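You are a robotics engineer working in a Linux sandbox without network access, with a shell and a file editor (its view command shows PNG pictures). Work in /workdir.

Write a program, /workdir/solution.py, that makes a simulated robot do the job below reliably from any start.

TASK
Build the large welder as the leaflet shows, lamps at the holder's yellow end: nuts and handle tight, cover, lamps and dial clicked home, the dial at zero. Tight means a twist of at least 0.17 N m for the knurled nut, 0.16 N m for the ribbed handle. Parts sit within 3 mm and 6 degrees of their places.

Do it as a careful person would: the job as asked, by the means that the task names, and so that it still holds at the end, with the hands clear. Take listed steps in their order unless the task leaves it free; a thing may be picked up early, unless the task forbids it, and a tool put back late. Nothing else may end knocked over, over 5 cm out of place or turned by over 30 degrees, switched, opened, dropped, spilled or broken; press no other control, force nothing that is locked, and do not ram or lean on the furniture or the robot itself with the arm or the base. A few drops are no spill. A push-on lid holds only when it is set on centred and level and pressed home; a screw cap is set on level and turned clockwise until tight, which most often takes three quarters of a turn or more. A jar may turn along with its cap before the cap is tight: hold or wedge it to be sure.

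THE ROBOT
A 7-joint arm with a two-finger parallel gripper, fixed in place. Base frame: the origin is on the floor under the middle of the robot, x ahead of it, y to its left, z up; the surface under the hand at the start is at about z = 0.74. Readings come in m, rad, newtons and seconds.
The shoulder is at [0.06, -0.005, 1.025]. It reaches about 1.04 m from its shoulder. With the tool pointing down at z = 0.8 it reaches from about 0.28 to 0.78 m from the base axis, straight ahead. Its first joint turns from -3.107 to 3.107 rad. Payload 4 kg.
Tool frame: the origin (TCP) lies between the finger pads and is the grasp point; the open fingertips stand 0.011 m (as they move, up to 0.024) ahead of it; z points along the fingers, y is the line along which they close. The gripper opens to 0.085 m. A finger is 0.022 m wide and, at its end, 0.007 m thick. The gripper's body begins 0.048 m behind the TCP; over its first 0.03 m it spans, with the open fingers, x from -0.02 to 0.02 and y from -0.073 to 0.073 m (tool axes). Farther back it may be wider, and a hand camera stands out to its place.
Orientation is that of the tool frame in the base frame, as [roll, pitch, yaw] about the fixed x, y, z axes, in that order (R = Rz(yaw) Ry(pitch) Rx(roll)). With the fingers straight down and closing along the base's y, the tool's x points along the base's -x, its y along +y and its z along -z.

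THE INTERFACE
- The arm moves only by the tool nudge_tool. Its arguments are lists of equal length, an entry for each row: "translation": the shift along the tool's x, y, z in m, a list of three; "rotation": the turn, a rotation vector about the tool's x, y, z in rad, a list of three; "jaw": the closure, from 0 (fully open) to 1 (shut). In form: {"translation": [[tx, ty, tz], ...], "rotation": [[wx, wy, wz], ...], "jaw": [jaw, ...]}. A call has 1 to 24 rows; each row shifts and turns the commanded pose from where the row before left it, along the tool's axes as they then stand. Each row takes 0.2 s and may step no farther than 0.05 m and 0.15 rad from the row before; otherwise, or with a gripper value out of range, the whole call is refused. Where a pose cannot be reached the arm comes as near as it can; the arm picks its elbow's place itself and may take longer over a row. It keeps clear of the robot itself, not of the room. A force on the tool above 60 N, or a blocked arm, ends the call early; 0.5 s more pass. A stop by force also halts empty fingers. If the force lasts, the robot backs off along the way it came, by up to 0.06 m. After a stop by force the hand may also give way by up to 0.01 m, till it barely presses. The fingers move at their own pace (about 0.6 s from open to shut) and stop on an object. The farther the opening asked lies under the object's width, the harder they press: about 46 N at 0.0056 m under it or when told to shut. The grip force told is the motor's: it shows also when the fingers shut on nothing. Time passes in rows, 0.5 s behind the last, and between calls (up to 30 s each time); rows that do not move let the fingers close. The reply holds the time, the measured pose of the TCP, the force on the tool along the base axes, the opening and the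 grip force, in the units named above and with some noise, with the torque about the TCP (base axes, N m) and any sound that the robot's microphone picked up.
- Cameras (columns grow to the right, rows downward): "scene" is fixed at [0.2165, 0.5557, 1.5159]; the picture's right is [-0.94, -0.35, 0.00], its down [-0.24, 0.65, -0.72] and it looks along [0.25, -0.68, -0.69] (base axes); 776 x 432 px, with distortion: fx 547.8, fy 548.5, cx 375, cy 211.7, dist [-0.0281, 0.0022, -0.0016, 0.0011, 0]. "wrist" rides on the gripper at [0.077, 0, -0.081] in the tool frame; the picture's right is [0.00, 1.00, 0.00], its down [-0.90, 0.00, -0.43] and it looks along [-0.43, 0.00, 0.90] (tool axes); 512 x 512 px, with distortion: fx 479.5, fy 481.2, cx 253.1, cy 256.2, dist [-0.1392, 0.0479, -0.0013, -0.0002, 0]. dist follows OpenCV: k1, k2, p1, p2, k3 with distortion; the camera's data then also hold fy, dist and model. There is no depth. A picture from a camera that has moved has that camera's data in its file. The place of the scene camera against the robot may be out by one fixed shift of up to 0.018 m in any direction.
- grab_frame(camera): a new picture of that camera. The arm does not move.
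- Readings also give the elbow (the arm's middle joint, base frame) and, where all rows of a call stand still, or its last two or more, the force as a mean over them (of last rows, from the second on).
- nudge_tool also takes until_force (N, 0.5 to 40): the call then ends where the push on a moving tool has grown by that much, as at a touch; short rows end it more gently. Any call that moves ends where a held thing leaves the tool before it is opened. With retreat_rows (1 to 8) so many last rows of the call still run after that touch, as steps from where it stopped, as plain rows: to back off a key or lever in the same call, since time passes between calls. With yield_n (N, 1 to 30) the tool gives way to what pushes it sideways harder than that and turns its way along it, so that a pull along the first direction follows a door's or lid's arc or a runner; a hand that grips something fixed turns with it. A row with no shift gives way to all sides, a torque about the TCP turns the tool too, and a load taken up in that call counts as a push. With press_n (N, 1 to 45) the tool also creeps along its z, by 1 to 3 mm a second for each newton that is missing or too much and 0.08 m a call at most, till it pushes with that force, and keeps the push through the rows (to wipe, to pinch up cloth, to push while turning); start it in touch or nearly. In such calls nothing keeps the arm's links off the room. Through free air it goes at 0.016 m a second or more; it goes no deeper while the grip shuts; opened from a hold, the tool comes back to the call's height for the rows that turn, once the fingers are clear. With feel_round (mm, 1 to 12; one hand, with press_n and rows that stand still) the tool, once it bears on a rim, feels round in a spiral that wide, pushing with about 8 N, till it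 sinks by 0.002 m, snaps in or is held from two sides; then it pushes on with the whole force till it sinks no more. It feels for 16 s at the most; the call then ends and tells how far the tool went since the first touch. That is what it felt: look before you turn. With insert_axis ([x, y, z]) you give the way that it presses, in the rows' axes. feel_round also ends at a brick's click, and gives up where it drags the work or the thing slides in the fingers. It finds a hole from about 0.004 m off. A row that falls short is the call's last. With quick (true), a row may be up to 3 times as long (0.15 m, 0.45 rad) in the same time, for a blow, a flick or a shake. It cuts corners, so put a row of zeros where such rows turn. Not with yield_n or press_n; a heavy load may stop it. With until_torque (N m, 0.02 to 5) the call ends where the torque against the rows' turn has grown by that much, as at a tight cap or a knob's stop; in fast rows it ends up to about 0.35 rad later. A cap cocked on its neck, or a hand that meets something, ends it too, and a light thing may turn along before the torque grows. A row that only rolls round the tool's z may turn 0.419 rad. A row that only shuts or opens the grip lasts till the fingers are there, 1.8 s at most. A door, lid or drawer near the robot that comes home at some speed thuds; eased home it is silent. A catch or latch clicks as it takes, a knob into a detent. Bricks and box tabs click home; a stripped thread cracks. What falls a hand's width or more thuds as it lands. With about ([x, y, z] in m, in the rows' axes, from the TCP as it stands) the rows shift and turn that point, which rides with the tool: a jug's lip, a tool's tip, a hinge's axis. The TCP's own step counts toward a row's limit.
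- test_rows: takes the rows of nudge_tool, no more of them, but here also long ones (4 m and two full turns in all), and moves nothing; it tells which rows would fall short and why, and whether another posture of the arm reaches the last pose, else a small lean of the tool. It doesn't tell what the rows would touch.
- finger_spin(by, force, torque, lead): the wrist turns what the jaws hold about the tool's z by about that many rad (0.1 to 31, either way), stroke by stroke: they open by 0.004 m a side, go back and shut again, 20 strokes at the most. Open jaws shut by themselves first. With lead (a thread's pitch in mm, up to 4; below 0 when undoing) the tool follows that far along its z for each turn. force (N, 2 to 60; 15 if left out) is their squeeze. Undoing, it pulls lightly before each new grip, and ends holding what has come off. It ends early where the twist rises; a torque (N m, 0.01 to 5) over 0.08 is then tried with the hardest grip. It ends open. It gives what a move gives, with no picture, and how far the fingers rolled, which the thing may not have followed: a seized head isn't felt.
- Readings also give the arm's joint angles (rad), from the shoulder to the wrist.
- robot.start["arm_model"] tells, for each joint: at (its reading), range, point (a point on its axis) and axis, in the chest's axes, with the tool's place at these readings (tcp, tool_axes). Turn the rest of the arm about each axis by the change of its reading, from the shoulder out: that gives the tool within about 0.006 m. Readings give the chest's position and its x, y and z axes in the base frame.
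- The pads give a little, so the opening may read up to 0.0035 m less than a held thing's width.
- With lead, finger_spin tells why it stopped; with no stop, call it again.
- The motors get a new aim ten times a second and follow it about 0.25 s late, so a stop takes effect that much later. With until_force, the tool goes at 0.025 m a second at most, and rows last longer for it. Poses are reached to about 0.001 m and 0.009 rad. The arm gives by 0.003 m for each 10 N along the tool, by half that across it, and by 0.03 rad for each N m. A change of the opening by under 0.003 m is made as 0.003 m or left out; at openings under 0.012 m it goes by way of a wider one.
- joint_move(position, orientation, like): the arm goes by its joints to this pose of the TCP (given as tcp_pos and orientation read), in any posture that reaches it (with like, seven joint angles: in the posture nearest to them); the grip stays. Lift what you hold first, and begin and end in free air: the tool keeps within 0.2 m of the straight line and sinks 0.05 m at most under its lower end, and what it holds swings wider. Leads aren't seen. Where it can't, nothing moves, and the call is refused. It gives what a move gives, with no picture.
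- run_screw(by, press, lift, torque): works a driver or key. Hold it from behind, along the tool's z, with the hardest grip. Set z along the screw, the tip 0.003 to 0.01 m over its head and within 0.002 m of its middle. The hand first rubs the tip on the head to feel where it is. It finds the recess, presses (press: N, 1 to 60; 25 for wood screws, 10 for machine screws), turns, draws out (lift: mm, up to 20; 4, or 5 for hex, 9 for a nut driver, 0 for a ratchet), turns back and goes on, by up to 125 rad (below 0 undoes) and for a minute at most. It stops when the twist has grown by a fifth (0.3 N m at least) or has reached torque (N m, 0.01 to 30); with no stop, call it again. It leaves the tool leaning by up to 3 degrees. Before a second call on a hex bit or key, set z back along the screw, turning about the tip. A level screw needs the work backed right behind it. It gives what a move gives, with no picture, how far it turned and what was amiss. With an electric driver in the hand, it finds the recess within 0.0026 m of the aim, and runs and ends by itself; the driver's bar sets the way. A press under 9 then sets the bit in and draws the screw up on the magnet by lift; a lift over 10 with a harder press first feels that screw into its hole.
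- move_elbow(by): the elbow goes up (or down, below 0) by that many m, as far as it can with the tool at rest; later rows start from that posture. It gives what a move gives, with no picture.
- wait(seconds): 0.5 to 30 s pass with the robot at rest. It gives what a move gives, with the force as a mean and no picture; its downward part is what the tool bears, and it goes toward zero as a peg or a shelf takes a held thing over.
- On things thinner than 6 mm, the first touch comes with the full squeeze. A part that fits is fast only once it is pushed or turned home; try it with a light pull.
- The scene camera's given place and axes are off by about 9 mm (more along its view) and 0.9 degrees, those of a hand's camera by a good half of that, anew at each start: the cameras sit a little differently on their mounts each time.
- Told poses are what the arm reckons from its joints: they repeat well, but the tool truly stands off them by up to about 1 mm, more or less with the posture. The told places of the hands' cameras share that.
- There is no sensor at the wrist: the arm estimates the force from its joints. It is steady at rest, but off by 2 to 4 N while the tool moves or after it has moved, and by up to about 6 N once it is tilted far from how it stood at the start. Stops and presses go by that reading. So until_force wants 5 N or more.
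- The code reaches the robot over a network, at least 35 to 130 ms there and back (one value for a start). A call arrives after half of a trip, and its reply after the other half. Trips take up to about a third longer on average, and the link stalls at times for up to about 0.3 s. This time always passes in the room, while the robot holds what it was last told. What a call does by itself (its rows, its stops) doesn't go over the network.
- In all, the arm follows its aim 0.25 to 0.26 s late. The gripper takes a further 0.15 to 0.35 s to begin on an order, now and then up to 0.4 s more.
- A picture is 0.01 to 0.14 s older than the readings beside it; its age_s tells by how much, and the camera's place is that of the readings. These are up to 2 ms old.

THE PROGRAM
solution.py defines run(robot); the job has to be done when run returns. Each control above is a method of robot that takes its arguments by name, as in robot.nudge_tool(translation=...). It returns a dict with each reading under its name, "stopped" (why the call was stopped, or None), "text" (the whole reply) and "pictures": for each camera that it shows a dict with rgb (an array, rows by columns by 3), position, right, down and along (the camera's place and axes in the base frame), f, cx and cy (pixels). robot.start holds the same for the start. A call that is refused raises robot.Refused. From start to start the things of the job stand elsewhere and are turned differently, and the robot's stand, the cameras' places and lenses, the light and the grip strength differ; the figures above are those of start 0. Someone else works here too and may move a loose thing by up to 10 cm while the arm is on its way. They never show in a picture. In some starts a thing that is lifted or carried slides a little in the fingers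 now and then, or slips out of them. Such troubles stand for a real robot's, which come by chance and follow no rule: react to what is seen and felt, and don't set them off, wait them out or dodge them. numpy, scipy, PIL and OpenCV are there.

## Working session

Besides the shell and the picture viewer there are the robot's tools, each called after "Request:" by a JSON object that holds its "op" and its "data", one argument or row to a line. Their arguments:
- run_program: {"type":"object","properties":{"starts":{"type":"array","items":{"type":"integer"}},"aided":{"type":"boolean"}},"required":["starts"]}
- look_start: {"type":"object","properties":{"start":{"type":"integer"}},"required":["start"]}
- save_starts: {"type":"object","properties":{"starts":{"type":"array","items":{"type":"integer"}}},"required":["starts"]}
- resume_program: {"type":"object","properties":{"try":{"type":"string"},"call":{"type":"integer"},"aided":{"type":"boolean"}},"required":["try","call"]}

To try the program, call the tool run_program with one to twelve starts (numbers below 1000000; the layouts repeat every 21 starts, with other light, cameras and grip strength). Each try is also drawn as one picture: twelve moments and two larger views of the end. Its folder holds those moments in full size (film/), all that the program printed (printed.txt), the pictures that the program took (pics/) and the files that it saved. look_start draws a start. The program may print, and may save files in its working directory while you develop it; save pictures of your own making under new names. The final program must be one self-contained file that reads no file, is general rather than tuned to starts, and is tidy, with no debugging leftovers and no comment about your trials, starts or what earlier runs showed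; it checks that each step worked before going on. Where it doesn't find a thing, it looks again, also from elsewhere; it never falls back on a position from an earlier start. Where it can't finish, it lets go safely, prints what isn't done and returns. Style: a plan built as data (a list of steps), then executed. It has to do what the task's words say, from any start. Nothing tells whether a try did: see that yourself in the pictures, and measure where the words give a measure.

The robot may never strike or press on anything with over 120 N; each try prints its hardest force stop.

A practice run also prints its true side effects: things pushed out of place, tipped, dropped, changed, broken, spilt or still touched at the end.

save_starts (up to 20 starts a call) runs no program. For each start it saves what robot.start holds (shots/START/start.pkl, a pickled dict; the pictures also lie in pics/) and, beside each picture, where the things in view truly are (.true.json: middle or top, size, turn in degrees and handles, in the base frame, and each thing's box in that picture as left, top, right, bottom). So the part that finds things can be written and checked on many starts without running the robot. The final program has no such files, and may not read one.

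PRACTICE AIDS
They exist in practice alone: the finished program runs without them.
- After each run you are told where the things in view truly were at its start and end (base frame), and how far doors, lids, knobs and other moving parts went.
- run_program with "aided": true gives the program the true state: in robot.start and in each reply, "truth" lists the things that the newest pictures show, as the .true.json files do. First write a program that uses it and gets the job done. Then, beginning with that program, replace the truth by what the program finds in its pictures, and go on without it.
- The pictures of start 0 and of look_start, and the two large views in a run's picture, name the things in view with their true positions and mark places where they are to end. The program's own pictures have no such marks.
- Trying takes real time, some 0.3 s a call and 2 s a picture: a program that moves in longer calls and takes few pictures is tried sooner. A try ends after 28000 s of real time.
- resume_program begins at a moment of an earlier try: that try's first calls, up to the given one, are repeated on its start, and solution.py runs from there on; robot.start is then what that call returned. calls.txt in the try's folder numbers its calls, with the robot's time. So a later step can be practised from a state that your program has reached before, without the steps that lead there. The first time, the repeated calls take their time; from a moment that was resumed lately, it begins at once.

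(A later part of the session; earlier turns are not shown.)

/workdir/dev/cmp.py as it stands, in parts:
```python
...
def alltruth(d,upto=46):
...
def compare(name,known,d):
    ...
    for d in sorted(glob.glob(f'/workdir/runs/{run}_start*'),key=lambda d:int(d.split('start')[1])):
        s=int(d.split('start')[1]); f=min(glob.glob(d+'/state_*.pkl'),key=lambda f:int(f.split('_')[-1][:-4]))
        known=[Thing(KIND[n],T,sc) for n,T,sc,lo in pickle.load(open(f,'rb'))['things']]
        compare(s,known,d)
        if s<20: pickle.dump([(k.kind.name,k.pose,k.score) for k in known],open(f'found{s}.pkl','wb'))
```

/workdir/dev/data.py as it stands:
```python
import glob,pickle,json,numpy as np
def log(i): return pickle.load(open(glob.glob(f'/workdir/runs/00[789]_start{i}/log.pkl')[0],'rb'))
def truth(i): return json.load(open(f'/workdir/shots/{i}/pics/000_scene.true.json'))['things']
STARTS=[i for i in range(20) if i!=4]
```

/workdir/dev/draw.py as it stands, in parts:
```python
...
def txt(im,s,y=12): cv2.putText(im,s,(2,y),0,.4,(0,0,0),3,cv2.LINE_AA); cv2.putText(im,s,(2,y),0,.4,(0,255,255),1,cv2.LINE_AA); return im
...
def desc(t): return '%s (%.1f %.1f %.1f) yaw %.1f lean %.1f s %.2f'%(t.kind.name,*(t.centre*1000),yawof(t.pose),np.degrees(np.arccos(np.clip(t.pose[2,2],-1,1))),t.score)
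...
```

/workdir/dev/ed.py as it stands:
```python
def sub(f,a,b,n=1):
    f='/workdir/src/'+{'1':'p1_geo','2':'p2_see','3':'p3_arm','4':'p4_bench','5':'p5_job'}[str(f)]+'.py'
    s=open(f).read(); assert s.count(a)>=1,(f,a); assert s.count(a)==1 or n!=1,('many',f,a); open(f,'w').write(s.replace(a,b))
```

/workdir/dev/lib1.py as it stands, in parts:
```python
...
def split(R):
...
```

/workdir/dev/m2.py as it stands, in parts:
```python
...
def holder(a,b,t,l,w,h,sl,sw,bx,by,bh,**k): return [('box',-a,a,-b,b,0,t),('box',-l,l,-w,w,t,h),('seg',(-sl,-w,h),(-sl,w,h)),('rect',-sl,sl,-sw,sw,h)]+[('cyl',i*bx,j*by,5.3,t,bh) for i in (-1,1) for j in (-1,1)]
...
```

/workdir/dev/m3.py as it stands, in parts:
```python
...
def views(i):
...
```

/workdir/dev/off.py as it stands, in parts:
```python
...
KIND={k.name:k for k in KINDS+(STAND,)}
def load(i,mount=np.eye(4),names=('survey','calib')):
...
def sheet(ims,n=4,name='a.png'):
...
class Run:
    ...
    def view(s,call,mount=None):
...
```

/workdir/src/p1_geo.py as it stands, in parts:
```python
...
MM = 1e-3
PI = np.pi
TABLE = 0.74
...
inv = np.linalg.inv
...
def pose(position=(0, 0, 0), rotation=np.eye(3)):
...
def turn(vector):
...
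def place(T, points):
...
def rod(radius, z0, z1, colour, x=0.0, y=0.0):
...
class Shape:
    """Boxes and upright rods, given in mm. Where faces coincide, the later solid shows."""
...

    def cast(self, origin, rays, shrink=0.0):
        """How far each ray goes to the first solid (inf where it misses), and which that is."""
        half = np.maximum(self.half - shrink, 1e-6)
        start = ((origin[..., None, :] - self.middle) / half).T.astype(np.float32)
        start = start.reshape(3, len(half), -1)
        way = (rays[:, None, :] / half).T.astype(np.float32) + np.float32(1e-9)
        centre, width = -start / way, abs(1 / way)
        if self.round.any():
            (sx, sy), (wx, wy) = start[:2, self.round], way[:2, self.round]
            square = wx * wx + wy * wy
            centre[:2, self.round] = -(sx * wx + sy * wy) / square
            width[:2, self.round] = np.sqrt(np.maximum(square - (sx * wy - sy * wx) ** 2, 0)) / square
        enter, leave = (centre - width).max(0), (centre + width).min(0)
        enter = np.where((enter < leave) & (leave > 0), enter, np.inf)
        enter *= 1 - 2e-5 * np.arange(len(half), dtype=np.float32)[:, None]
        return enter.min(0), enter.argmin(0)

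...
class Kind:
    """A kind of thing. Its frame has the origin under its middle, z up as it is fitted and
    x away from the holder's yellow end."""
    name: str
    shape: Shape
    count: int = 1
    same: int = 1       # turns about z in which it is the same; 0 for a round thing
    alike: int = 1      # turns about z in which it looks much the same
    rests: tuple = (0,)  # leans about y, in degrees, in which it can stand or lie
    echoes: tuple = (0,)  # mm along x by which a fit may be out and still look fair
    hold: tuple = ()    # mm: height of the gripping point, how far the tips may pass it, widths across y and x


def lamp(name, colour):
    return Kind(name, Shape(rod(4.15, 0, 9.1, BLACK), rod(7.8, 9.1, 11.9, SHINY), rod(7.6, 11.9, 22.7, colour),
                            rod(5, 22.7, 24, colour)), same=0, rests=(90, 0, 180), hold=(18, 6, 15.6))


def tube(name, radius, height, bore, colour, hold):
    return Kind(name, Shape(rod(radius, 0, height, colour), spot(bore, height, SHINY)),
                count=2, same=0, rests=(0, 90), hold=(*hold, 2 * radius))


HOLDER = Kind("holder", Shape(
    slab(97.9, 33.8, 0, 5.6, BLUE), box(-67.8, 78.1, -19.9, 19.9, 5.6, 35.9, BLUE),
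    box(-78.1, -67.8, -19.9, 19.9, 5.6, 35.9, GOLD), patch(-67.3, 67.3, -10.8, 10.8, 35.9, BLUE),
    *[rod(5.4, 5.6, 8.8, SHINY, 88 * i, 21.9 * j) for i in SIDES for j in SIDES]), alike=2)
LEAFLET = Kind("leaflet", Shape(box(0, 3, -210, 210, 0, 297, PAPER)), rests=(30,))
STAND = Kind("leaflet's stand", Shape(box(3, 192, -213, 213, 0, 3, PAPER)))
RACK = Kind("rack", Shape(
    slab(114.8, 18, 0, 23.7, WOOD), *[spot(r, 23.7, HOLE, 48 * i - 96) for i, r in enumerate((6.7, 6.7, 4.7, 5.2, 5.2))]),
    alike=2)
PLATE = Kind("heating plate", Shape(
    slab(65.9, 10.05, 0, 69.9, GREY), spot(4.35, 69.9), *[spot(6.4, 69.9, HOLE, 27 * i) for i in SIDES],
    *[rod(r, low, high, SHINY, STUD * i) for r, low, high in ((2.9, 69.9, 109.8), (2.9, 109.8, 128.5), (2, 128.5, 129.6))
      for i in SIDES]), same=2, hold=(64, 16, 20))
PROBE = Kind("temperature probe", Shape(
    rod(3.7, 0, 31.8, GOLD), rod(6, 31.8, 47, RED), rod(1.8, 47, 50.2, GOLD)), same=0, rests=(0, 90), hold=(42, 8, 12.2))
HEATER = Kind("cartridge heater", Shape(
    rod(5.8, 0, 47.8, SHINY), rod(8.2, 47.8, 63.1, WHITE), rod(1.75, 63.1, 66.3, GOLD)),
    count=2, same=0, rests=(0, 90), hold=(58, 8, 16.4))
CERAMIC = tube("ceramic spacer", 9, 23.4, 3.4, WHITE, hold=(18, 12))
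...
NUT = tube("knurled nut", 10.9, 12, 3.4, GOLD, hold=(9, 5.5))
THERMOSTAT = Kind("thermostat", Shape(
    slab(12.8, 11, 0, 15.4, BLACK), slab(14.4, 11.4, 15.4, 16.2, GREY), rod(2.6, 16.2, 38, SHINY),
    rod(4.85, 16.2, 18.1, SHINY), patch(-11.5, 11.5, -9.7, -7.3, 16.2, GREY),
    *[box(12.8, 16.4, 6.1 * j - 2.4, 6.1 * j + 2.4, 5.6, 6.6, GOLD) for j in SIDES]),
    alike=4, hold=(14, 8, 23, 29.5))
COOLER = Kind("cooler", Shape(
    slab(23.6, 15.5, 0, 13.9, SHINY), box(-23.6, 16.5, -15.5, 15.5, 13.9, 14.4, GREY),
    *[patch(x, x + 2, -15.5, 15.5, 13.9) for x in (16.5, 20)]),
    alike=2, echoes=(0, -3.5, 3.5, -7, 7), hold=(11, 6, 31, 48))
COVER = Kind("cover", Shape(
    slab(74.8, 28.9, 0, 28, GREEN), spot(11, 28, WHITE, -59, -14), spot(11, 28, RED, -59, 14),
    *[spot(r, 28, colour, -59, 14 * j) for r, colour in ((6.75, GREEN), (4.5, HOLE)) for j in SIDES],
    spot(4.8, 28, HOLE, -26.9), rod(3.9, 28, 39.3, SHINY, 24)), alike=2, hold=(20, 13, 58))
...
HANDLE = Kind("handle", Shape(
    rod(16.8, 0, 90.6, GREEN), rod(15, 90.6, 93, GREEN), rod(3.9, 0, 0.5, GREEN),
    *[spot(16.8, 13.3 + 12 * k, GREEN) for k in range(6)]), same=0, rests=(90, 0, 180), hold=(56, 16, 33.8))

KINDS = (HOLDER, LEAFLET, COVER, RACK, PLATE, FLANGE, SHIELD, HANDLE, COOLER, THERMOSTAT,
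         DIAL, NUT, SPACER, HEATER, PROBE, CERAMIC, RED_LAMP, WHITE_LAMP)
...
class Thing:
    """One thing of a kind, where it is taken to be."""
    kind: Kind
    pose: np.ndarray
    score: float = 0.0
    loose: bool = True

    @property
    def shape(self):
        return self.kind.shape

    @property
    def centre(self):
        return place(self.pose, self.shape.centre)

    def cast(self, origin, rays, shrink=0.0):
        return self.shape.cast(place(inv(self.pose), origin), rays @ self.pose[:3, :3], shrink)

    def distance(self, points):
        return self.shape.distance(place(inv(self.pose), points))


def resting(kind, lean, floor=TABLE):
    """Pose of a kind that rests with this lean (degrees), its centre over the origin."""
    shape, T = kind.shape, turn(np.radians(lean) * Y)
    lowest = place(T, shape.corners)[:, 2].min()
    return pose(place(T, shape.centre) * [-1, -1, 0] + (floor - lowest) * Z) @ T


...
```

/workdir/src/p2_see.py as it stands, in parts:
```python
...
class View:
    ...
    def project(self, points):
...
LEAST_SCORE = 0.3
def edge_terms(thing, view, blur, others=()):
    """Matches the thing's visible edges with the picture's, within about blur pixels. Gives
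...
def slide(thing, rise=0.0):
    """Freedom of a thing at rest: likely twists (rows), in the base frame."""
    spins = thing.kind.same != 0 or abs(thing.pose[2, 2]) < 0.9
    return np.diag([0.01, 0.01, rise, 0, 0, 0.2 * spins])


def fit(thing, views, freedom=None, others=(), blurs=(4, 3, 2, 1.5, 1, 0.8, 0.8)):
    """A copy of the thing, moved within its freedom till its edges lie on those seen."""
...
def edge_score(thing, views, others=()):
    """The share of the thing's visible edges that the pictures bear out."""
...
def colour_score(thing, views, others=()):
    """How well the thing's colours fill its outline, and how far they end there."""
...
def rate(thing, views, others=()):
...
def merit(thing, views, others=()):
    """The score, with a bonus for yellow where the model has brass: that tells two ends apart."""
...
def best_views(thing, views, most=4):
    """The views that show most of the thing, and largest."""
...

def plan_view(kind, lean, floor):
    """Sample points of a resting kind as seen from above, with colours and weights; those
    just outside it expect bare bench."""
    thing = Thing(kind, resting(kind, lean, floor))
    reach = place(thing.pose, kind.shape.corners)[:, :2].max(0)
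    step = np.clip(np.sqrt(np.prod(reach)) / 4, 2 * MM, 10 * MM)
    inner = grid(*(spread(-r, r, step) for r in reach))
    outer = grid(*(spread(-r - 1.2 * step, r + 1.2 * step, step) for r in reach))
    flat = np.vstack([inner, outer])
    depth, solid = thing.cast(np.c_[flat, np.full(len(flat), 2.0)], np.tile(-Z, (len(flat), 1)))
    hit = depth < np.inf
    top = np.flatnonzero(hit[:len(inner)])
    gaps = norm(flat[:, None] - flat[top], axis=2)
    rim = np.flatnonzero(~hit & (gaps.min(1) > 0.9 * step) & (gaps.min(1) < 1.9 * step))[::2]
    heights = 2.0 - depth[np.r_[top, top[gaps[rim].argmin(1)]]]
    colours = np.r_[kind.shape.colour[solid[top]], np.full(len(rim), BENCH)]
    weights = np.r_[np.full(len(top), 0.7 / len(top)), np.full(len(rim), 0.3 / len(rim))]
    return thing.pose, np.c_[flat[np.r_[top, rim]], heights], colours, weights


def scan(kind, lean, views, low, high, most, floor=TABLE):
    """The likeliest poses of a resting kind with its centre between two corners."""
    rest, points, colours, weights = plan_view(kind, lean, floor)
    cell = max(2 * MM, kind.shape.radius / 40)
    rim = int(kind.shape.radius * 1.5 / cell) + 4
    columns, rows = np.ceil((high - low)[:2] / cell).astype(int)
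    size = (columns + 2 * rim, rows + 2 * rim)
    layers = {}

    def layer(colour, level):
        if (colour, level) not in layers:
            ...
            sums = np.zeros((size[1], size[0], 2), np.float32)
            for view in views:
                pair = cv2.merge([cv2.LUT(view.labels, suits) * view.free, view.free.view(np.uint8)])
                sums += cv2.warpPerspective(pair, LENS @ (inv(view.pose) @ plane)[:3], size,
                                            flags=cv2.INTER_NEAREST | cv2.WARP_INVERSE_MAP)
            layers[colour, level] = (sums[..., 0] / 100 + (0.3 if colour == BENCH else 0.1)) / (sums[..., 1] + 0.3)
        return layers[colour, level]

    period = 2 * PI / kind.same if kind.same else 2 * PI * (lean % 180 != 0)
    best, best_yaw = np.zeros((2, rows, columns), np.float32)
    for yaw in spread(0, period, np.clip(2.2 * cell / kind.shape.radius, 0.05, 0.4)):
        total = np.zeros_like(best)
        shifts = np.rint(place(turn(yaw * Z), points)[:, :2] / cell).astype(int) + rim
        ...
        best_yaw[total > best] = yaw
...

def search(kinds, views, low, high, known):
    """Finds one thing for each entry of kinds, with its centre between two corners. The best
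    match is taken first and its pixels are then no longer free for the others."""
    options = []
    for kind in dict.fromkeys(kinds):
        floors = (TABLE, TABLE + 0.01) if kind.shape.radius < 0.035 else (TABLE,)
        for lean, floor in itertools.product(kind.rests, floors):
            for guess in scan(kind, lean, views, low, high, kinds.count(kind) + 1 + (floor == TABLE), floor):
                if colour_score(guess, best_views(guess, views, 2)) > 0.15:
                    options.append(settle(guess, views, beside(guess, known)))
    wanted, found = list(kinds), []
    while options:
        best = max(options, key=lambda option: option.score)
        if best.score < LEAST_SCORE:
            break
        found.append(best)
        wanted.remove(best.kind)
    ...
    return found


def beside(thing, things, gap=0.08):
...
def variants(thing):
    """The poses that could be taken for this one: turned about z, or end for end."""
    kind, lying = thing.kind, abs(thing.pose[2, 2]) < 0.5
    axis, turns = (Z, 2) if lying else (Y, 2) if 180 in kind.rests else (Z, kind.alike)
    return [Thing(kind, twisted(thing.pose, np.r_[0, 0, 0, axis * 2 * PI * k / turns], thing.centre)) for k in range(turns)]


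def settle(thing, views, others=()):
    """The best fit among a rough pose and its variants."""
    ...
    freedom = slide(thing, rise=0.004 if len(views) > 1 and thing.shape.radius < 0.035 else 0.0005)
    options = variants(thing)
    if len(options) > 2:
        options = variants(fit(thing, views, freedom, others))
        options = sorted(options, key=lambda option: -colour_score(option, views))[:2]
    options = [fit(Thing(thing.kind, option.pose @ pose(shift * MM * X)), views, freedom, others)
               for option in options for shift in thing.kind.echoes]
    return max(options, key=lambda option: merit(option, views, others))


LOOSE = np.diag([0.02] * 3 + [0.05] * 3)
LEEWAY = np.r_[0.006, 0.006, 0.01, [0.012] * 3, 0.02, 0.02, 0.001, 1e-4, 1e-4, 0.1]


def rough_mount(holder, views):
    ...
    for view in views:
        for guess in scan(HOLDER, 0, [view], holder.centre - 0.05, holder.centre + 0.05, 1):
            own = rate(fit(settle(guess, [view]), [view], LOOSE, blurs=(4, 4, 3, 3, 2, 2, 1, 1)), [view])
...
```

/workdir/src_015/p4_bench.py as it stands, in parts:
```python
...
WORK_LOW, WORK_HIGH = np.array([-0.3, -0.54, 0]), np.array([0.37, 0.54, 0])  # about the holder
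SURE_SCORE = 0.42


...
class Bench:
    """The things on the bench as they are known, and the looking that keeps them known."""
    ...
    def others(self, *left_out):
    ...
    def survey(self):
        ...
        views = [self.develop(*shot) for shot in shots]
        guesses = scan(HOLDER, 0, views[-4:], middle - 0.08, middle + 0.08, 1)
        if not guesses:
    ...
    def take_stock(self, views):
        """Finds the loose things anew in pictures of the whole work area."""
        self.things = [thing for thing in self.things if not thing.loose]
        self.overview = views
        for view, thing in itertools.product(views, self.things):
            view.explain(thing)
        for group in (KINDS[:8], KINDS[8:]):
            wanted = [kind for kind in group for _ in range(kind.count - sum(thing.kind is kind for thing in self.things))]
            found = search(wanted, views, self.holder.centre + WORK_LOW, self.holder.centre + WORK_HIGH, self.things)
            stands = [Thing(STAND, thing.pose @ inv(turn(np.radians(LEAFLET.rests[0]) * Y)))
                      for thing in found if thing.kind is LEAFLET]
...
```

View /workdir/view/a.png

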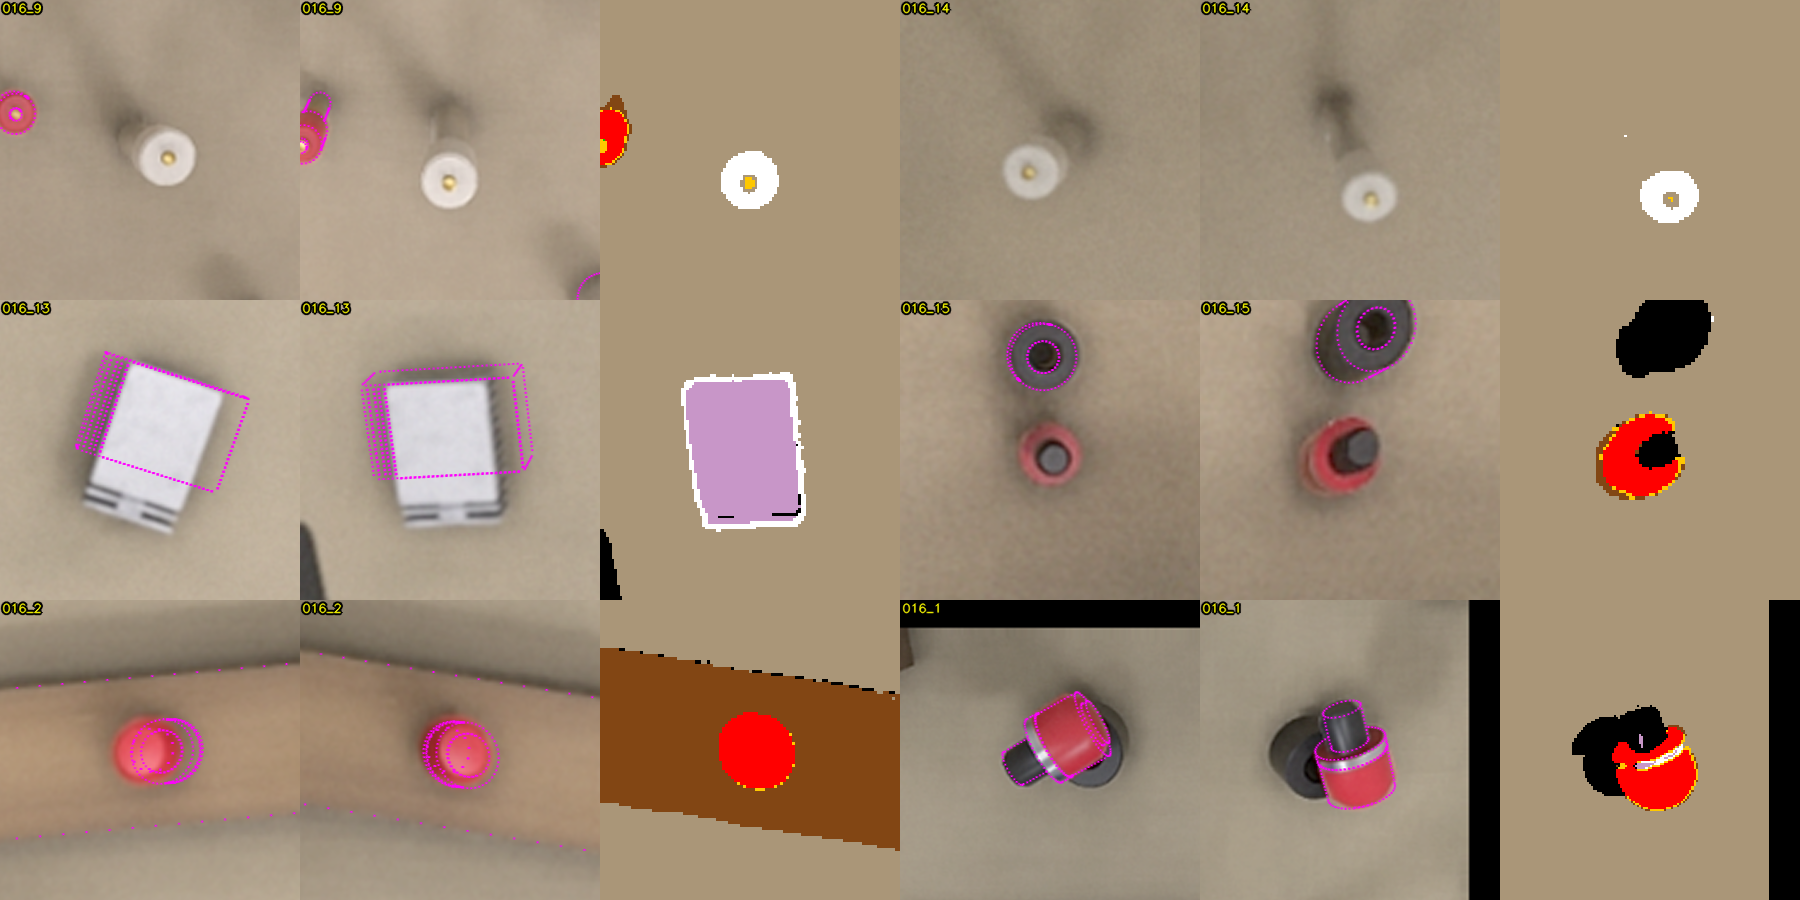

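```bash
cd /workdir/dev; export OMP_NUM_THREADS=1 OPENBLAS_NUM_THREADS=1; python3 - <<'E'
from ed import sub
# ---- p1
sub(1,'''    rests: tuple = (0,)  # leans about y, in degrees, in which it can stand or lie
''','''    rests: tuple = (0,)  # leans about y, in degrees, in which it stands or lies unless it has fallen
''')
sub(1,'''    return Kind(name, Shape(rod(4.15, 0, 9.1, BLACK), rod(7.8, 9.1, 11.9, SHINY), rod(7.6, 11.9, 22.7, colour),
                            rod(5, 22.7, 24, colour)), same=0, rests=(90, 0, 180), hold=(18, 6, 15.6))''',
'''    return Kind(name, Shape(rod(4.15, 0, 9.1, BLACK), rod(7.8, 9.1, 11.9, SHINY), rod(7.6, 9.1, 22.7, colour),
                            rod(5, 22.7, 24, colour)), same=0, rests=(90, 0, 180), hold=(18, 6, 15.6))''')
sub(1,"count=2, same=0, rests=(0, 90), hold=(*hold","count=2, same=0, hold=(*hold")
sub(1,"same=0, rests=(0, 90), hold=(42, 8, 12.2)","same=0, hold=(42, 8, 12.2)")
sub(1,"count=2, same=0, rests=(0, 90), hold=(58","count=2, same=0, hold=(58")
sub(1,"alike=2, echoes","alike=4, echoes")
sub(1,'''    def cast(self, origin, rays, shrink=0.0):
        return self.shape.cast(''','''    @property
    def fallen(self):
        return all(abs(np.arccos(np.clip(self.pose[2, 2], -1, 1)) - np.radians(lean)) > 0.12 for lean in self.kind.rests)

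    def cast(self, origin, rays, shrink=0.0):
        return self.shape.cast(''')
sub(1,'''def resting(kind, lean, floor=TABLE):
    """Pose of a kind that rests with this lean (degrees), its centre over the origin."""
    shape, T = kind.shape, turn(np.radians(lean) * Y)
    lowest = place(T, shape.corners)[:, 2].min()
    return pose(place(T, shape.centre) * [-1, -1, 0] + (floor - lowest) * Z) @ T
''','''def resting(kind, fallen=False, floor=TABLE):
    """The poses in which a kind rests, its centre over the origin: as usual, or on any face."""
    attitudes = [turn(np.radians(lean) * Y) for lean in kind.rests]
    if fallen:
        sides = [turn(PI / 2 * Y) @ turn(PI / 2 * k * Z) for k in range(4 // (kind.same or 4))]
        attitudes = [np.eye(4), turn(PI * Y), *sides]
    return [pose(place(T, kind.shape.centre) * [-1, -1, 0] + (floor - place(T, kind.shape.corners)[:, 2].min()) * Z) @ T
            for T in attitudes]
''')
# ---- p2
sub(2,'''    return np.diag([0.01, 0.01, rise, 0, 0, 0.2 * spins])''','''    tips = 0.06 * thing.fallen
    return np.diag([0.01, 0.01, max(rise, tips / 30), tips, tips, 0.2 * spins])''')
sub(2,'''def plan_view(kind, lean, floor):
    """Sample points of a resting kind as seen from above, with colours and weights; those
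    just outside it expect bare bench."""
    thing = Thing(kind, resting(kind, lean, floor))
    reach = place(thing.pose, kind.shape.corners)''','''def plan_view(thing):
    """Sample points of a thing at the origin as seen from above, with colours and weights;
    those just outside it expect bare bench."""
    reach = place(thing.pose, thing.shape.corners)''')
sub(2,"colours = np.r_[kind.shape.colour[solid[top]]","colours = np.r_[thing.shape.colour[solid[top]]")
sub(2,"    return thing.pose, np.c_[flat","    return np.c_[flat")
sub(2,'''def scan(kind, lean, views, low, high, most, floor=TABLE):
    """The likeliest poses of a resting kind with its centre between two corners."""
    rest, points, colours, weights = plan_view(kind, lean, floor)''','''def scan(kind, rest, views, low, high, most):
    """The likeliest poses of a kind that rests in this way, its centre between two corners."""
    points, colours, weights = plan_view(Thing(kind, rest))''')
sub(2,"    period = 2 * PI / kind.same if kind.same else 2 * PI * (lean % 180 != 0)","    period = 2 * PI if abs(rest[2, 2]) < 0.9 else 2 * PI / (kind.same or np.inf)")
sub(2,'''def search(kinds, views, low, high, known):
    """Finds one thing for each entry of kinds, with its centre between two corners. The best
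    match is taken first and its pixels are then no longer free for the others."""
    options = []
    for kind in dict.fromkeys(kinds):
        floors = (TABLE, TABLE + 0.01) if kind.shape.radius < 0.035 else (TABLE,)
        for lean, floor in itertools.product(kind.rests, floors):
            for guess in scan(kind, lean, views, low, high, kinds.count(kind) + 1 + (floor == TABLE), floor):
                if colour_score(guess, best_views(guess, views, 2)) > 0.15:
                    options.append(settle(guess, views, beside(guess, known)))
    wanted, found = list(kinds), []
    while options:
        best = max(options, key=lambda option: option.score)
        if best.score < LEAST_SCORE:
            break
''','''def floors(kind, low, high, known, fallen):
    """Heights at which a kind may rest between two corners, each with the corners of its area."""
    levels = [(TABLE + rise, low, high) for rise in ((0, 0.012) if kind.shape.radius < 0.035 else (0,))]
    for thing in known * fallen:
        corners = place(thing.pose, thing.shape.corners)
        area = np.maximum(low, corners.min(0)), np.minimum(high, corners.max(0))
        if thing.pose[2, 2] > 0.99 and thing.shape.radius > 0.06 and min((area[1] - area[0])[:2]) > 0.005:
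            widest = np.argsort(-thing.shape.half[:, :2].prod(1))[:1 + (thing.kind is HOLDER)]
            levels += [(thing.pose[2, 3] + top, *area) for top in thing.shape.high[widest, 2]]
    return levels


def search(kinds, views, low, high, known, fallen, least, options=()):
    """Finds one thing for each entry of kinds, with its centre between two corners. The best
    match is taken first and its pixels are then no longer free for the others."""
    options = list(options)
    for kind in dict.fromkeys(kinds):
        guesses = [guess for floor, *area in floors(kind, low, high, known, fallen) for rest in resting(kind, fallen, floor)
                   for guess in scan(kind, rest, views, *area, kinds.count(kind) + 1 + (floor == TABLE))]
        for guess in guesses:
            guess.score = colour_score(guess, best_views(guess, views, 2), beside(guess, known, 0.02))
        for guess in sorted(guesses, key=lambda guess: -guess.score)[:7 + 5 * fallen]:
            if guess.score > 0.15:
                options.append(settle(guess, views, beside(guess, known)))
    wanted, found = list(kinds), []
    while options:
        best = max(options, key=lambda option: option.score - 0.05 * option.fallen)
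        if best.score < least:
            break
''')
sub(2,'''    options = variants(thing)
    if len(options) > 2:
        options = variants(fit(thing, views, freedom, others))
        options = sorted(options, key=lambda option: -colour_score(option, views))[:2]
    options = [fit(Thing(thing.kind, option.pose @ pose(shift * MM * X)), views, freedom, others)
               for option in options for shift in thing.kind.echoes]
    return max(options, key=lambda option: merit(option, views, others))''','''    options = variants(thing)
    if len(options) > 4:
        options = variants(fit(thing, views, freedom, others))
        options = sorted(options, key=lambda option: -colour_score(option, views))[:2]
    merits = {}
    for shift in thing.kind.echoes:
        for option in options:
            moved = fit(Thing(thing.kind, option.pose @ pose(shift * MM * X)), views, freedom, others)
            merits[moved] = merit(moved, views, others)
        if not shift:
            options = sorted(merits, key=merits.get)[-2:]
    return max(merits, key=merits.get)''')
sub(2,"scan(HOLDER, 0, [view]","scan(HOLDER, *resting(HOLDER), [view]")
sub(2,'''    axis, turns = (Z, 2) if lying else (Y, 2) if 180 in kind.rests else (Z, kind.alike)''','''    axis, turns = (Z, 2) if lying else (Y, 2) if 180 in kind.rests else (Z, min(kind.alike, 2 if thing.fallen else 24))''')
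# ---- p4
sub(4,"scan(HOLDER, 0, views[-4:]","scan(HOLDER, *resting(HOLDER), views[-4:]")
sub(4,'''        self.overview = views
''','')
sub(4,'''        for group in (KINDS[:8], KINDS[8:]):
            wanted = [kind for kind in group for _ in range(kind.count - sum(thing.kind is kind for thing in self.things))]
            found = search(wanted, views, self.holder.centre + WORK_LOW, self.holder.centre + WORK_HIGH, self.things)
''','''        area = self.holder.centre + WORK_LOW, self.holder.centre + WORK_HIGH
        for group, fallen, least in ((KINDS[:3], False, LEAST_SCORE), (KINDS[3:9], False, GOOD_SCORE),
                                     (KINDS[9:], False, GOOD_SCORE), (KINDS[3:], True, LEAST_SCORE)):
            wanted = [kind for kind in group for _ in range(kind.count - sum(thing.kind is kind for thing in self.things))]
            found = search(wanted, views, *area, self.things, fallen, least)
''')
sub(4,"SURE_SCORE = 0.42\n","SURE_SCORE, GOOD_SCORE = 0.42, 0.55\n")
sub(1,"KINDS = (HOLDER, LEAFLET, COVER, RACK, PLATE,","KINDS = (HOLDER, LEAFLET, RACK, COVER, PLATE,")
sub(1,"SHIELD, HANDLE, COOLER, THERMOSTAT,","SHIELD, HANDLE, COOLER, THERMOSTAT,")
E
cat > t26.py <<'E'
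# offline re-run of take_stock on a run's survey pictures
from cmp import *
import off as O; O.log=lambda *a:None
for name in sys.argv[1:]:
    r=Run(name.replace('_','_start')); s=int(name.split('_')[1])
    f=min(glob.glob(r.d+'/state_*.pkl'),key=lambda f:int(f.split('_')[-1][:-4])); S=pickle.load(open(f,'rb'))
    V=[r.view(q['n'][1],S['mount']) for q in r.rec[:22]]
    b=Bench(None); n,P,sc,lo=S['things'][0]; b.holder=Thing(HOLDER,P,sc,False); b.things=[b.holder]; t0=time.time()
    b.take_stock(V); known=b.things
    compare('%s %.0fs'%(name,time.time()-t0),known,r.d); sys.stdout.flush()
    if s<20: pickle.dump([(k.kind.name,k.pose,k.score) for k in known],open(f'found{s}.pkl','wb'))
E
(timeout 550 python3 t26.py 016_1 016_2 016_9 016_13 016_5 016_6 016_10 015_0 015_3 015_4 > o1.txt 2>&1 &  timeout 550 python3 t26.py 016_14 016_15 016_16 016_17 016_12 017_18 017_19 013_7 015_8 015_11 > o2.txt 2>&1; wait); cat o1.txt o2.txt | cut -c1-170
```

```text
016_1 25s MISS [] short s 0.35
     short spacer [ 640. -198.  747.] -46.0 0 -> red lamp (643.9 -193.2 761.5) yaw -61.9 lean 90.0 s 0.58
016_2 19s MISS [] 
016_9 24s MISS [] 
016_13 22s MISS [] 
     ceramic spacer [646. 159. 752.] -80.0 0 -> ceramic spacer (646.6 159.4 758.1) yaw 0.0 lean 0.0 s 0.64
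016_5 23s MISS [] 
016_6 20s MISS [] 
016_10 21s MISS [] 
015_0 24s MISS [] 
     red panel lamp [762.  23. 748.] -90.0 90 -> red lamp (758.5 22.7 758.7) yaw 91.7 lean 90.0 s 0.56
015_3 25s MISS [] 
015_4 24s MISS [] 
016_14 27s MISS [] tempera 0.52
     cartridge heater [364. 213. 772.] 36.0 0 -> ceramic spacer (426.8 253.3 751.7) yaw 0.0 lean 0.0 s 0.65
016_15 25s MISS [] red lam 0.50
     ceramic spacer [790. 165. 752.] 65.0 0 -> ceramic spacer (787.2 165.8 751.7) yaw 0.0 lean 0.0 s 0.74
016_16 23s MISS [] ceramic 0.50
     ceramic spacer [ 390. -156.  752.] -28.0 0 -> heat shield (411.4 -284.9 747.4) yaw 37.0 lean 0.0 s 0.71
016_17 20s MISS [] 
016_12 18s MISS [] 
017_18 23s MISS [] 
017_19 20s MISS [] 
013_7 19s MISS [] 
015_8 20s MISS [] 
     red panel lamp [734. -88. 748.] 124.0 90 -> rack (675.3 -40.6 752.6) yaw -90.0 lean 0.0 s 0.89
015_11 24s MISS [] ceramic 0.46
```

```bash
cd /workdir/dev; export OMP_NUM_THREADS=1 OPENBLAS_NUM_THREADS=1; cat > t32.py <<'E'
# t32.py run kindword: options of that kind in the survey
from cmp import *
import off as O; O.log=lambda *a:None
_s=O.settle
def st(t,v,o=()):
    r=_s(t,v,o)
    if W in t.kind.name and r.score>.3: print('  c%.2f'%t.score,desc(r),'nv',len(best_views(t,v)),'e%.2f'%edge_score(r,best_views(t,v),o))
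    return r
O.settle=st
for a in sys.argv[1:]:
    name,W=a.split(':'); print(a); r=Run(name.replace('_','_start'))
    f=min(glob.glob(r.d+'/state_*.pkl'),key=lambda f:int(f.split('_')[-1][:-4])); S=pickle.load(open(f,'rb'))
    V=[r.view(q['n'][1],S['mount']) for q in r.rec[:22]]
    b=Bench(None); n,P,sc,lo=S['things'][0]; b.holder=Thing(HOLDER,P,sc,False); b.things=[b.holder]; b.take_stock(V)
    print(' =>',[desc(t) for t in b.things if W in t.kind.name or t.kind is LEAFLET])
E
(python3 t32.py 015_0:red 015_8:red 016_1:short > o1.txt & python3 t32.py 016_14:heater 016_16:ceramic 016_13:ceramic > o2.txt; wait); cat o1.txt o2.txt | cut -c1-230
```

```text
015_0:red
  c0.60 red lamp (663.6 189.5 765.6) yaw 0.0 lean 0.0 s 0.37 nv 4 e0.50
  c0.58 red lamp (758.5 22.7 758.7) yaw 91.7 lean 90.0 s 0.56 nv 2 e0.67
  c0.54 red lamp (761.7 27.7 749.7) yaw 0.0 lean 0.0 s 0.41 nv 3 e0.67
  c0.49 red lamp (758.8 23.1 747.6) yaw 94.4 lean 90.0 s 0.42 nv 2 e0.62
  c0.46 red lamp (760.3 27.3 754.3) yaw 0.0 lean 0.0 s 0.43 nv 2 e0.68
 => ['leaflet (890.0 -155.9 869.4) yaw -0.6 lean 30.0 s 0.82', 'red lamp (758.5 22.7 758.7) yaw 91.7 lean 90.0 s 0.56']
015_8:red
  c1.00 red lamp (559.9 -186.7 755.6) yaw -12.5 lean 90.0 s 0.74 nv 4 e0.55
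  c0.84 red lamp (564.2 -186.1 751.4) yaw 0.0 lean 0.0 s 0.68 nv 4 e0.65
  c0.81 red lamp (734.7 -88.5 747.6) yaw -55.2 lean 90.0 s 0.73 nv 4 e0.74
  c0.75 red lamp (573.7 -191.9 766.6) yaw 0.0 lean 0.0 s 0.47 nv 4 e0.48
  c0.70 red lamp (573.2 -190.7 752.5) yaw 0.0 lean 0.0 s 0.39 nv 4 e0.49
  c0.62 red lamp (579.8 -195.8 765.3) yaw 0.0 lean 0.0 s 0.44 nv 4 e0.51
  c0.57 red lamp (564.1 -185.9 763.2) yaw 180.0 lean 180.0 s 0.68 nv 4 e0.68
 => ['leaflet (857.1 -245.7 872.3) yaw -0.7 lean 30.0 s 0.82', 'red lamp (559.9 -186.7 755.6) yaw -12.5 lean 90.0 s 0.74']
016_1:short
  c0.73 short spacer (786.6 137.2 748.4) yaw 0.0 lean 0.0 s 0.71 nv 3 e0.83
  c0.46 short spacer (713.3 262.5 747.0) yaw 0.0 lean 0.0 s 0.35 nv 2 e0.56
  c0.40 short spacer (654.0 270.9 761.0) yaw 0.0 lean 0.0 s 0.30 nv 2 e0.54
  c0.46 short spacer (713.3 262.5 747.0) yaw 0.0 lean 0.0 s 0.35 nv 2 e0.56
  c0.45 short spacer (717.9 268.1 762.9) yaw -180.0 lean 177.1 s 0.32 nv 2 e0.64
  c0.45 short spacer (714.8 260.7 748.7) yaw 114.3 lean 87.1 s 0.35 nv 2 e0.59
  c0.44 short spacer (720.6 270.4 754.3) yaw 180.0 lean 174.3 s 0.37 nv 2 e0.64
  c0.44 short spacer (653.4 273.2 745.3) yaw 180.0 lean 176.9 s 0.32 nv 2 e0.57
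  c0.44 short spacer (507.3 261.3 750.5) yaw 89.7 lean 90.0 s 0.31 nv 2 e0.51
  c0.40 short spacer (654.0 270.9 761.0) yaw 0.0 lean 0.0 s 0.30 nv 2 e0.54
 => ['leaflet (853.5 -232.9 869.5) yaw -0.2 lean 30.0 s 0.74', 'short spacer (786.6 137.2 746.9) yaw 0.0 lean 0.0 s 0.71', 'short spacer (713.3 262.5 746.9) yaw 0.0 lean 0.0 s 0.35']
016_14:heater
  c0.71 cartridge heater (916.7 -410.7 773.2) yaw 0.0 lean 0.0 s 0.40 nv 2 e0.34
  c0.69 cartridge heater (875.0 -408.0 773.3) yaw 0.0 lean 0.0 s 0.39 nv 2 e0.45
  c0.65 cartridge heater (363.6 212.3 773.1) yaw 0.0 lean 0.0 s 0.51 nv 3 e0.67
  c0.64 cartridge heater (777.6 99.6 773.1) yaw 0.0 lean 0.0 s 0.62 nv 3 e0.66
  c0.89 cartridge heater (845.4 -405.1 772.3) yaw 179.9 lean 175.8 s 0.59 nv 2 e0.61
  c0.88 cartridge heater (903.6 -410.2 772.2) yaw 179.9 lean 175.3 s 0.57 nv 2 e0.41
  c0.87 cartridge heater (876.8 -409.1 749.6) yaw -4.4 lean 90.3 s 0.66 nv 2 e0.61
  c0.83 cartridge heater (878.0 -407.8 773.9) yaw 180.0 lean 176.6 s 0.62 nv 2 e0.61
  c0.79 cartridge heater (839.3 -405.7 749.4) yaw -5.2 lean 88.7 s 0.54 nv 3 e0.53
  c0.72 cartridge heater (743.5 -393.8 752.8) yaw -11.7 lean 87.2 s 0.41 nv 3 e0.36
  c0.72 cartridge heater (771.1 -396.8 771.0) yaw -180.0 lean 177.8 s 0.51 nv 3 e0.53
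  c0.71 cartridge heater (476.4 -332.3 754.6) yaw 114.5 lean 86.0 s 0.40 nv 4 e0.43
  c0.71 cartridge heater (916.7 -410.7 773.2) yaw 0.0 lean 0.0 s 0.40 nv 2 e0.34
  c0.70 cartridge heater (549.5 -163.8 808.1) yaw 180.0 lean 178.0 s 0.36 nv 4 e0.44
  c0.70 cartridge heater (489.8 -342.7 755.4) yaw 123.1 lean 89.4 s 0.38 nv 4 e0.37
 => ['leaflet (816.7 -178.7 870.8) yaw -0.0 lean 30.0 s 0.65', 'cartridge heater (777.6 99.6 773.1) yaw 0.0 lean 0.0 s 0.62', 'cartridge heater (876.8 -409.1 748.1) yaw -4.4 lean 90.3 s 0.66']
016_16:ceramic
  c0.79 ceramic spacer (538.6 -108.7 752.5) yaw 0.0 lean 0.0 s 0.64 nv 4 e0.73
  c0.69 ceramic spacer (803.4 -418.1 761.3) yaw 0.0 lean 0.0 s 0.43 nv 3 e0.39
  c0.65 ceramic spacer (815.3 -417.5 761.3) yaw 0.0 lean 0.0 s 0.43 nv 2 e0.44
  c0.64 ceramic spacer (829.6 -418.6 754.1) yaw 0.0 lean 0.0 s 0.50 nv 2 e0.53
  c0.64 ceramic spacer (811.3 -419.0 745.4) yaw 0.0 lean 0.0 s 0.40 nv 3 e0.41
  c0.62 ceramic spacer (390.0 -157.0 752.1) yaw 0.0 lean 0.0 s 0.52 nv 4 e0.75
  c0.83 ceramic spacer (885.5 -426.7 743.1) yaw -179.7 lean 171.0 s 0.31 nv 2 e0.38
  c0.80 ceramic spacer (898.8 -427.8 739.9) yaw -8.3 lean 91.6 s 0.30 nv 2 e0.37
  c0.80 ceramic spacer (924.6 -429.7 747.0) yaw -5.2 lean 84.2 s 0.45 nv 2 e0.54
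  c0.72 ceramic spacer (826.5 -407.4 757.1) yaw 180.0 lean 178.1 s 0.54 nv 2 e0.65
  c0.69 ceramic spacer (803.4 -418.1 761.3) yaw 0.0 lean 0.0 s 0.43 nv 3 e0.39
  c0.65 ceramic spacer (815.3 -417.5 761.3) yaw 0.0 lean 0.0 s 0.43 nv 2 e0.44
  c0.65 ceramic spacer (811.6 -417.2 769.1) yaw -180.0 lean 176.7 s 0.47 nv 2 e0.48
  c0.64 ceramic spacer (829.6 -418.6 754.1) yaw 0.0 lean 0.0 s 0.50 nv 2 e0.53
  c0.64 ceramic spacer (811.3 -419.0 745.4) yaw 0.0 lean 0.0 s 0.40 nv 3 e0.41
 => ['leaflet (859.7 -196.2 869.4) yaw 0.5 lean 30.0 s 0.60', 'ceramic spacer (538.6 -108.7 751.7) yaw 0.0 lean 0.0 s 0.64', 'ceramic spacer (829.6 -418.6 751.7) yaw 0.0 lean 0.0 s 0.50']
016_13:ceramic
  c0.80 ceramic spacer (646.6 159.4 758.1) yaw 0.0 lean 0.0 s 0.64 nv 3 e0.62
  c0.69 ceramic spacer (646.5 158.7 752.2) yaw 0.0 lean 0.0 s 0.62 nv 4 e0.73
  c0.60 ceramic spacer (755.6 12.0 747.1) yaw 0.0 lean 0.0 s 0.43 nv 4 e0.52
  c0.59 ceramic spacer (462.6 37.4 755.7) yaw 0.0 lean 0.0 s 0.57 nv 4 e0.60
  c0.55 ceramic spacer (461.7 37.2 751.6) yaw 0.0 lean 0.0 s 0.59 nv 4 e0.70
  c0.52 ceramic spacer (653.3 158.5 751.8) yaw 0.0 lean 0.0 s 0.32 nv 4 e0.50
 => ['leaflet (852.1 -89.6 871.0) yaw -0.7 lean 30.0 s 0.75', 'ceramic spacer (646.6 159.4 758.1) yaw 0.0 lean 0.0 s 0.64', 'ceramic spacer (461.7 37.2 751.7) yaw 0.0 lean 0.0 s 0.59']
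```

```bash
cd /workdir/dev; export OMP_NUM_THREADS=1 OPENBLAS_NUM_THREADS=1; cat > t33.py <<'E'
from cmp import *
ims=[]
for name in ('016_14','016_16','016_9','016_1','016_5'):
    r=Run(name.replace('_','_start')); f=min(glob.glob(r.d+'/state_*.pkl'),key=lambda f:int(f.split('_')[-1][:-4])); S=pickle.load(open(f,'rb'))
    V=[r.view(q['n'][1],S['mount']) for q in r.rec[:22]]; t=[Thing(KIND[n],P,sc) for n,P,sc,lo in S['things'] if n=='leaflet'][0]
    g=[g for g in alltruth(r.d) if 'leaflet' in g['name']]
    print(name,desc(t),[(x['centre'],x['yaw'],x['size']) for x in g])
    B=best_views(t,V); t0=time.time()
    print('   ',['%.2f/%.0f'%(lambda f:(f.score,f.centre[1]*1000))(rate(fit(Thing(LEAFLET,t.pose@pose(d*MM*Y)),B,slide(t,.0005)),B)) for d in (-32,-24,-16,-8,0,8,16,24,32)],time.time()-t0)
    if len(ims)<4:
      for v in best_views(Thing(NUT,t.pose@pose((0,-.2,.02))),V,2):
        im=v.rgb[:,:,::-1].copy()
        for T in (t,Thing(STAND,t.pose@inv(turn(np.radians(30)*Y)))):
            for q in v.project(edge_terms(T,v,1)[0]): cv2.circle(im,(int(q[0]),int(q[1])),1,(255,0,255),-1)
        ims.append(cv2.resize(txt(im,name),(400,400)))
sheet(ims,4)
E
python3 t33.py | cut -c1-200
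```

```text
016_14 leaflet (816.7 -178.7 870.8) yaw -0.0 lean 30.0 s 0.65 []
    ['0.53/-212', '0.71/-199', '0.72/-198', '0.81/-190', '0.72/-181', '0.60/-171', '0.60/-163', '0.58/-156', '0.56/-147'] 0.06440567970275879
016_16 leaflet (859.7 -196.2 869.4) yaw 0.5 lean 30.0 s 0.60 []
    ['0.71/-222', '0.72/-221', '0.82/-213', '0.73/-206', '0.63/-199', '0.59/-186', '0.58/-180', '0.56/-169', '0.57/-163'] 0.06469202041625977
016_9 leaflet (905.0 -135.3 869.4) yaw 0.9 lean 30.0 s 0.61 []
    ['0.55/-168', '0.70/-156', '0.78/-148', '0.70/-144', '0.69/-140', '0.57/-125', '0.58/-119', '0.58/-113', '0.58/-101'] 0.06537771224975586
016_1 leaflet (853.5 -232.9 869.5) yaw -0.2 lean 30.0 s 0.74 []
    ['0.54/-266', '0.57/-258', '0.75/-248', '0.82/-241', '0.76/-236', '0.66/-228', '0.62/-215', '0.62/-210', '0.59/-202'] 0.06306862831115723
016_5 leaflet (855.9 -209.7 869.6) yaw 1.3 lean 30.0 s 0.61 []
    ['0.58/-242', '0.71/-233', '0.78/-225', '0.71/-217', '0.63/-211', '0.57/-200', '0.59/-193', '0.58/-186', '0.59/-177'] 0.0633234977722168
```

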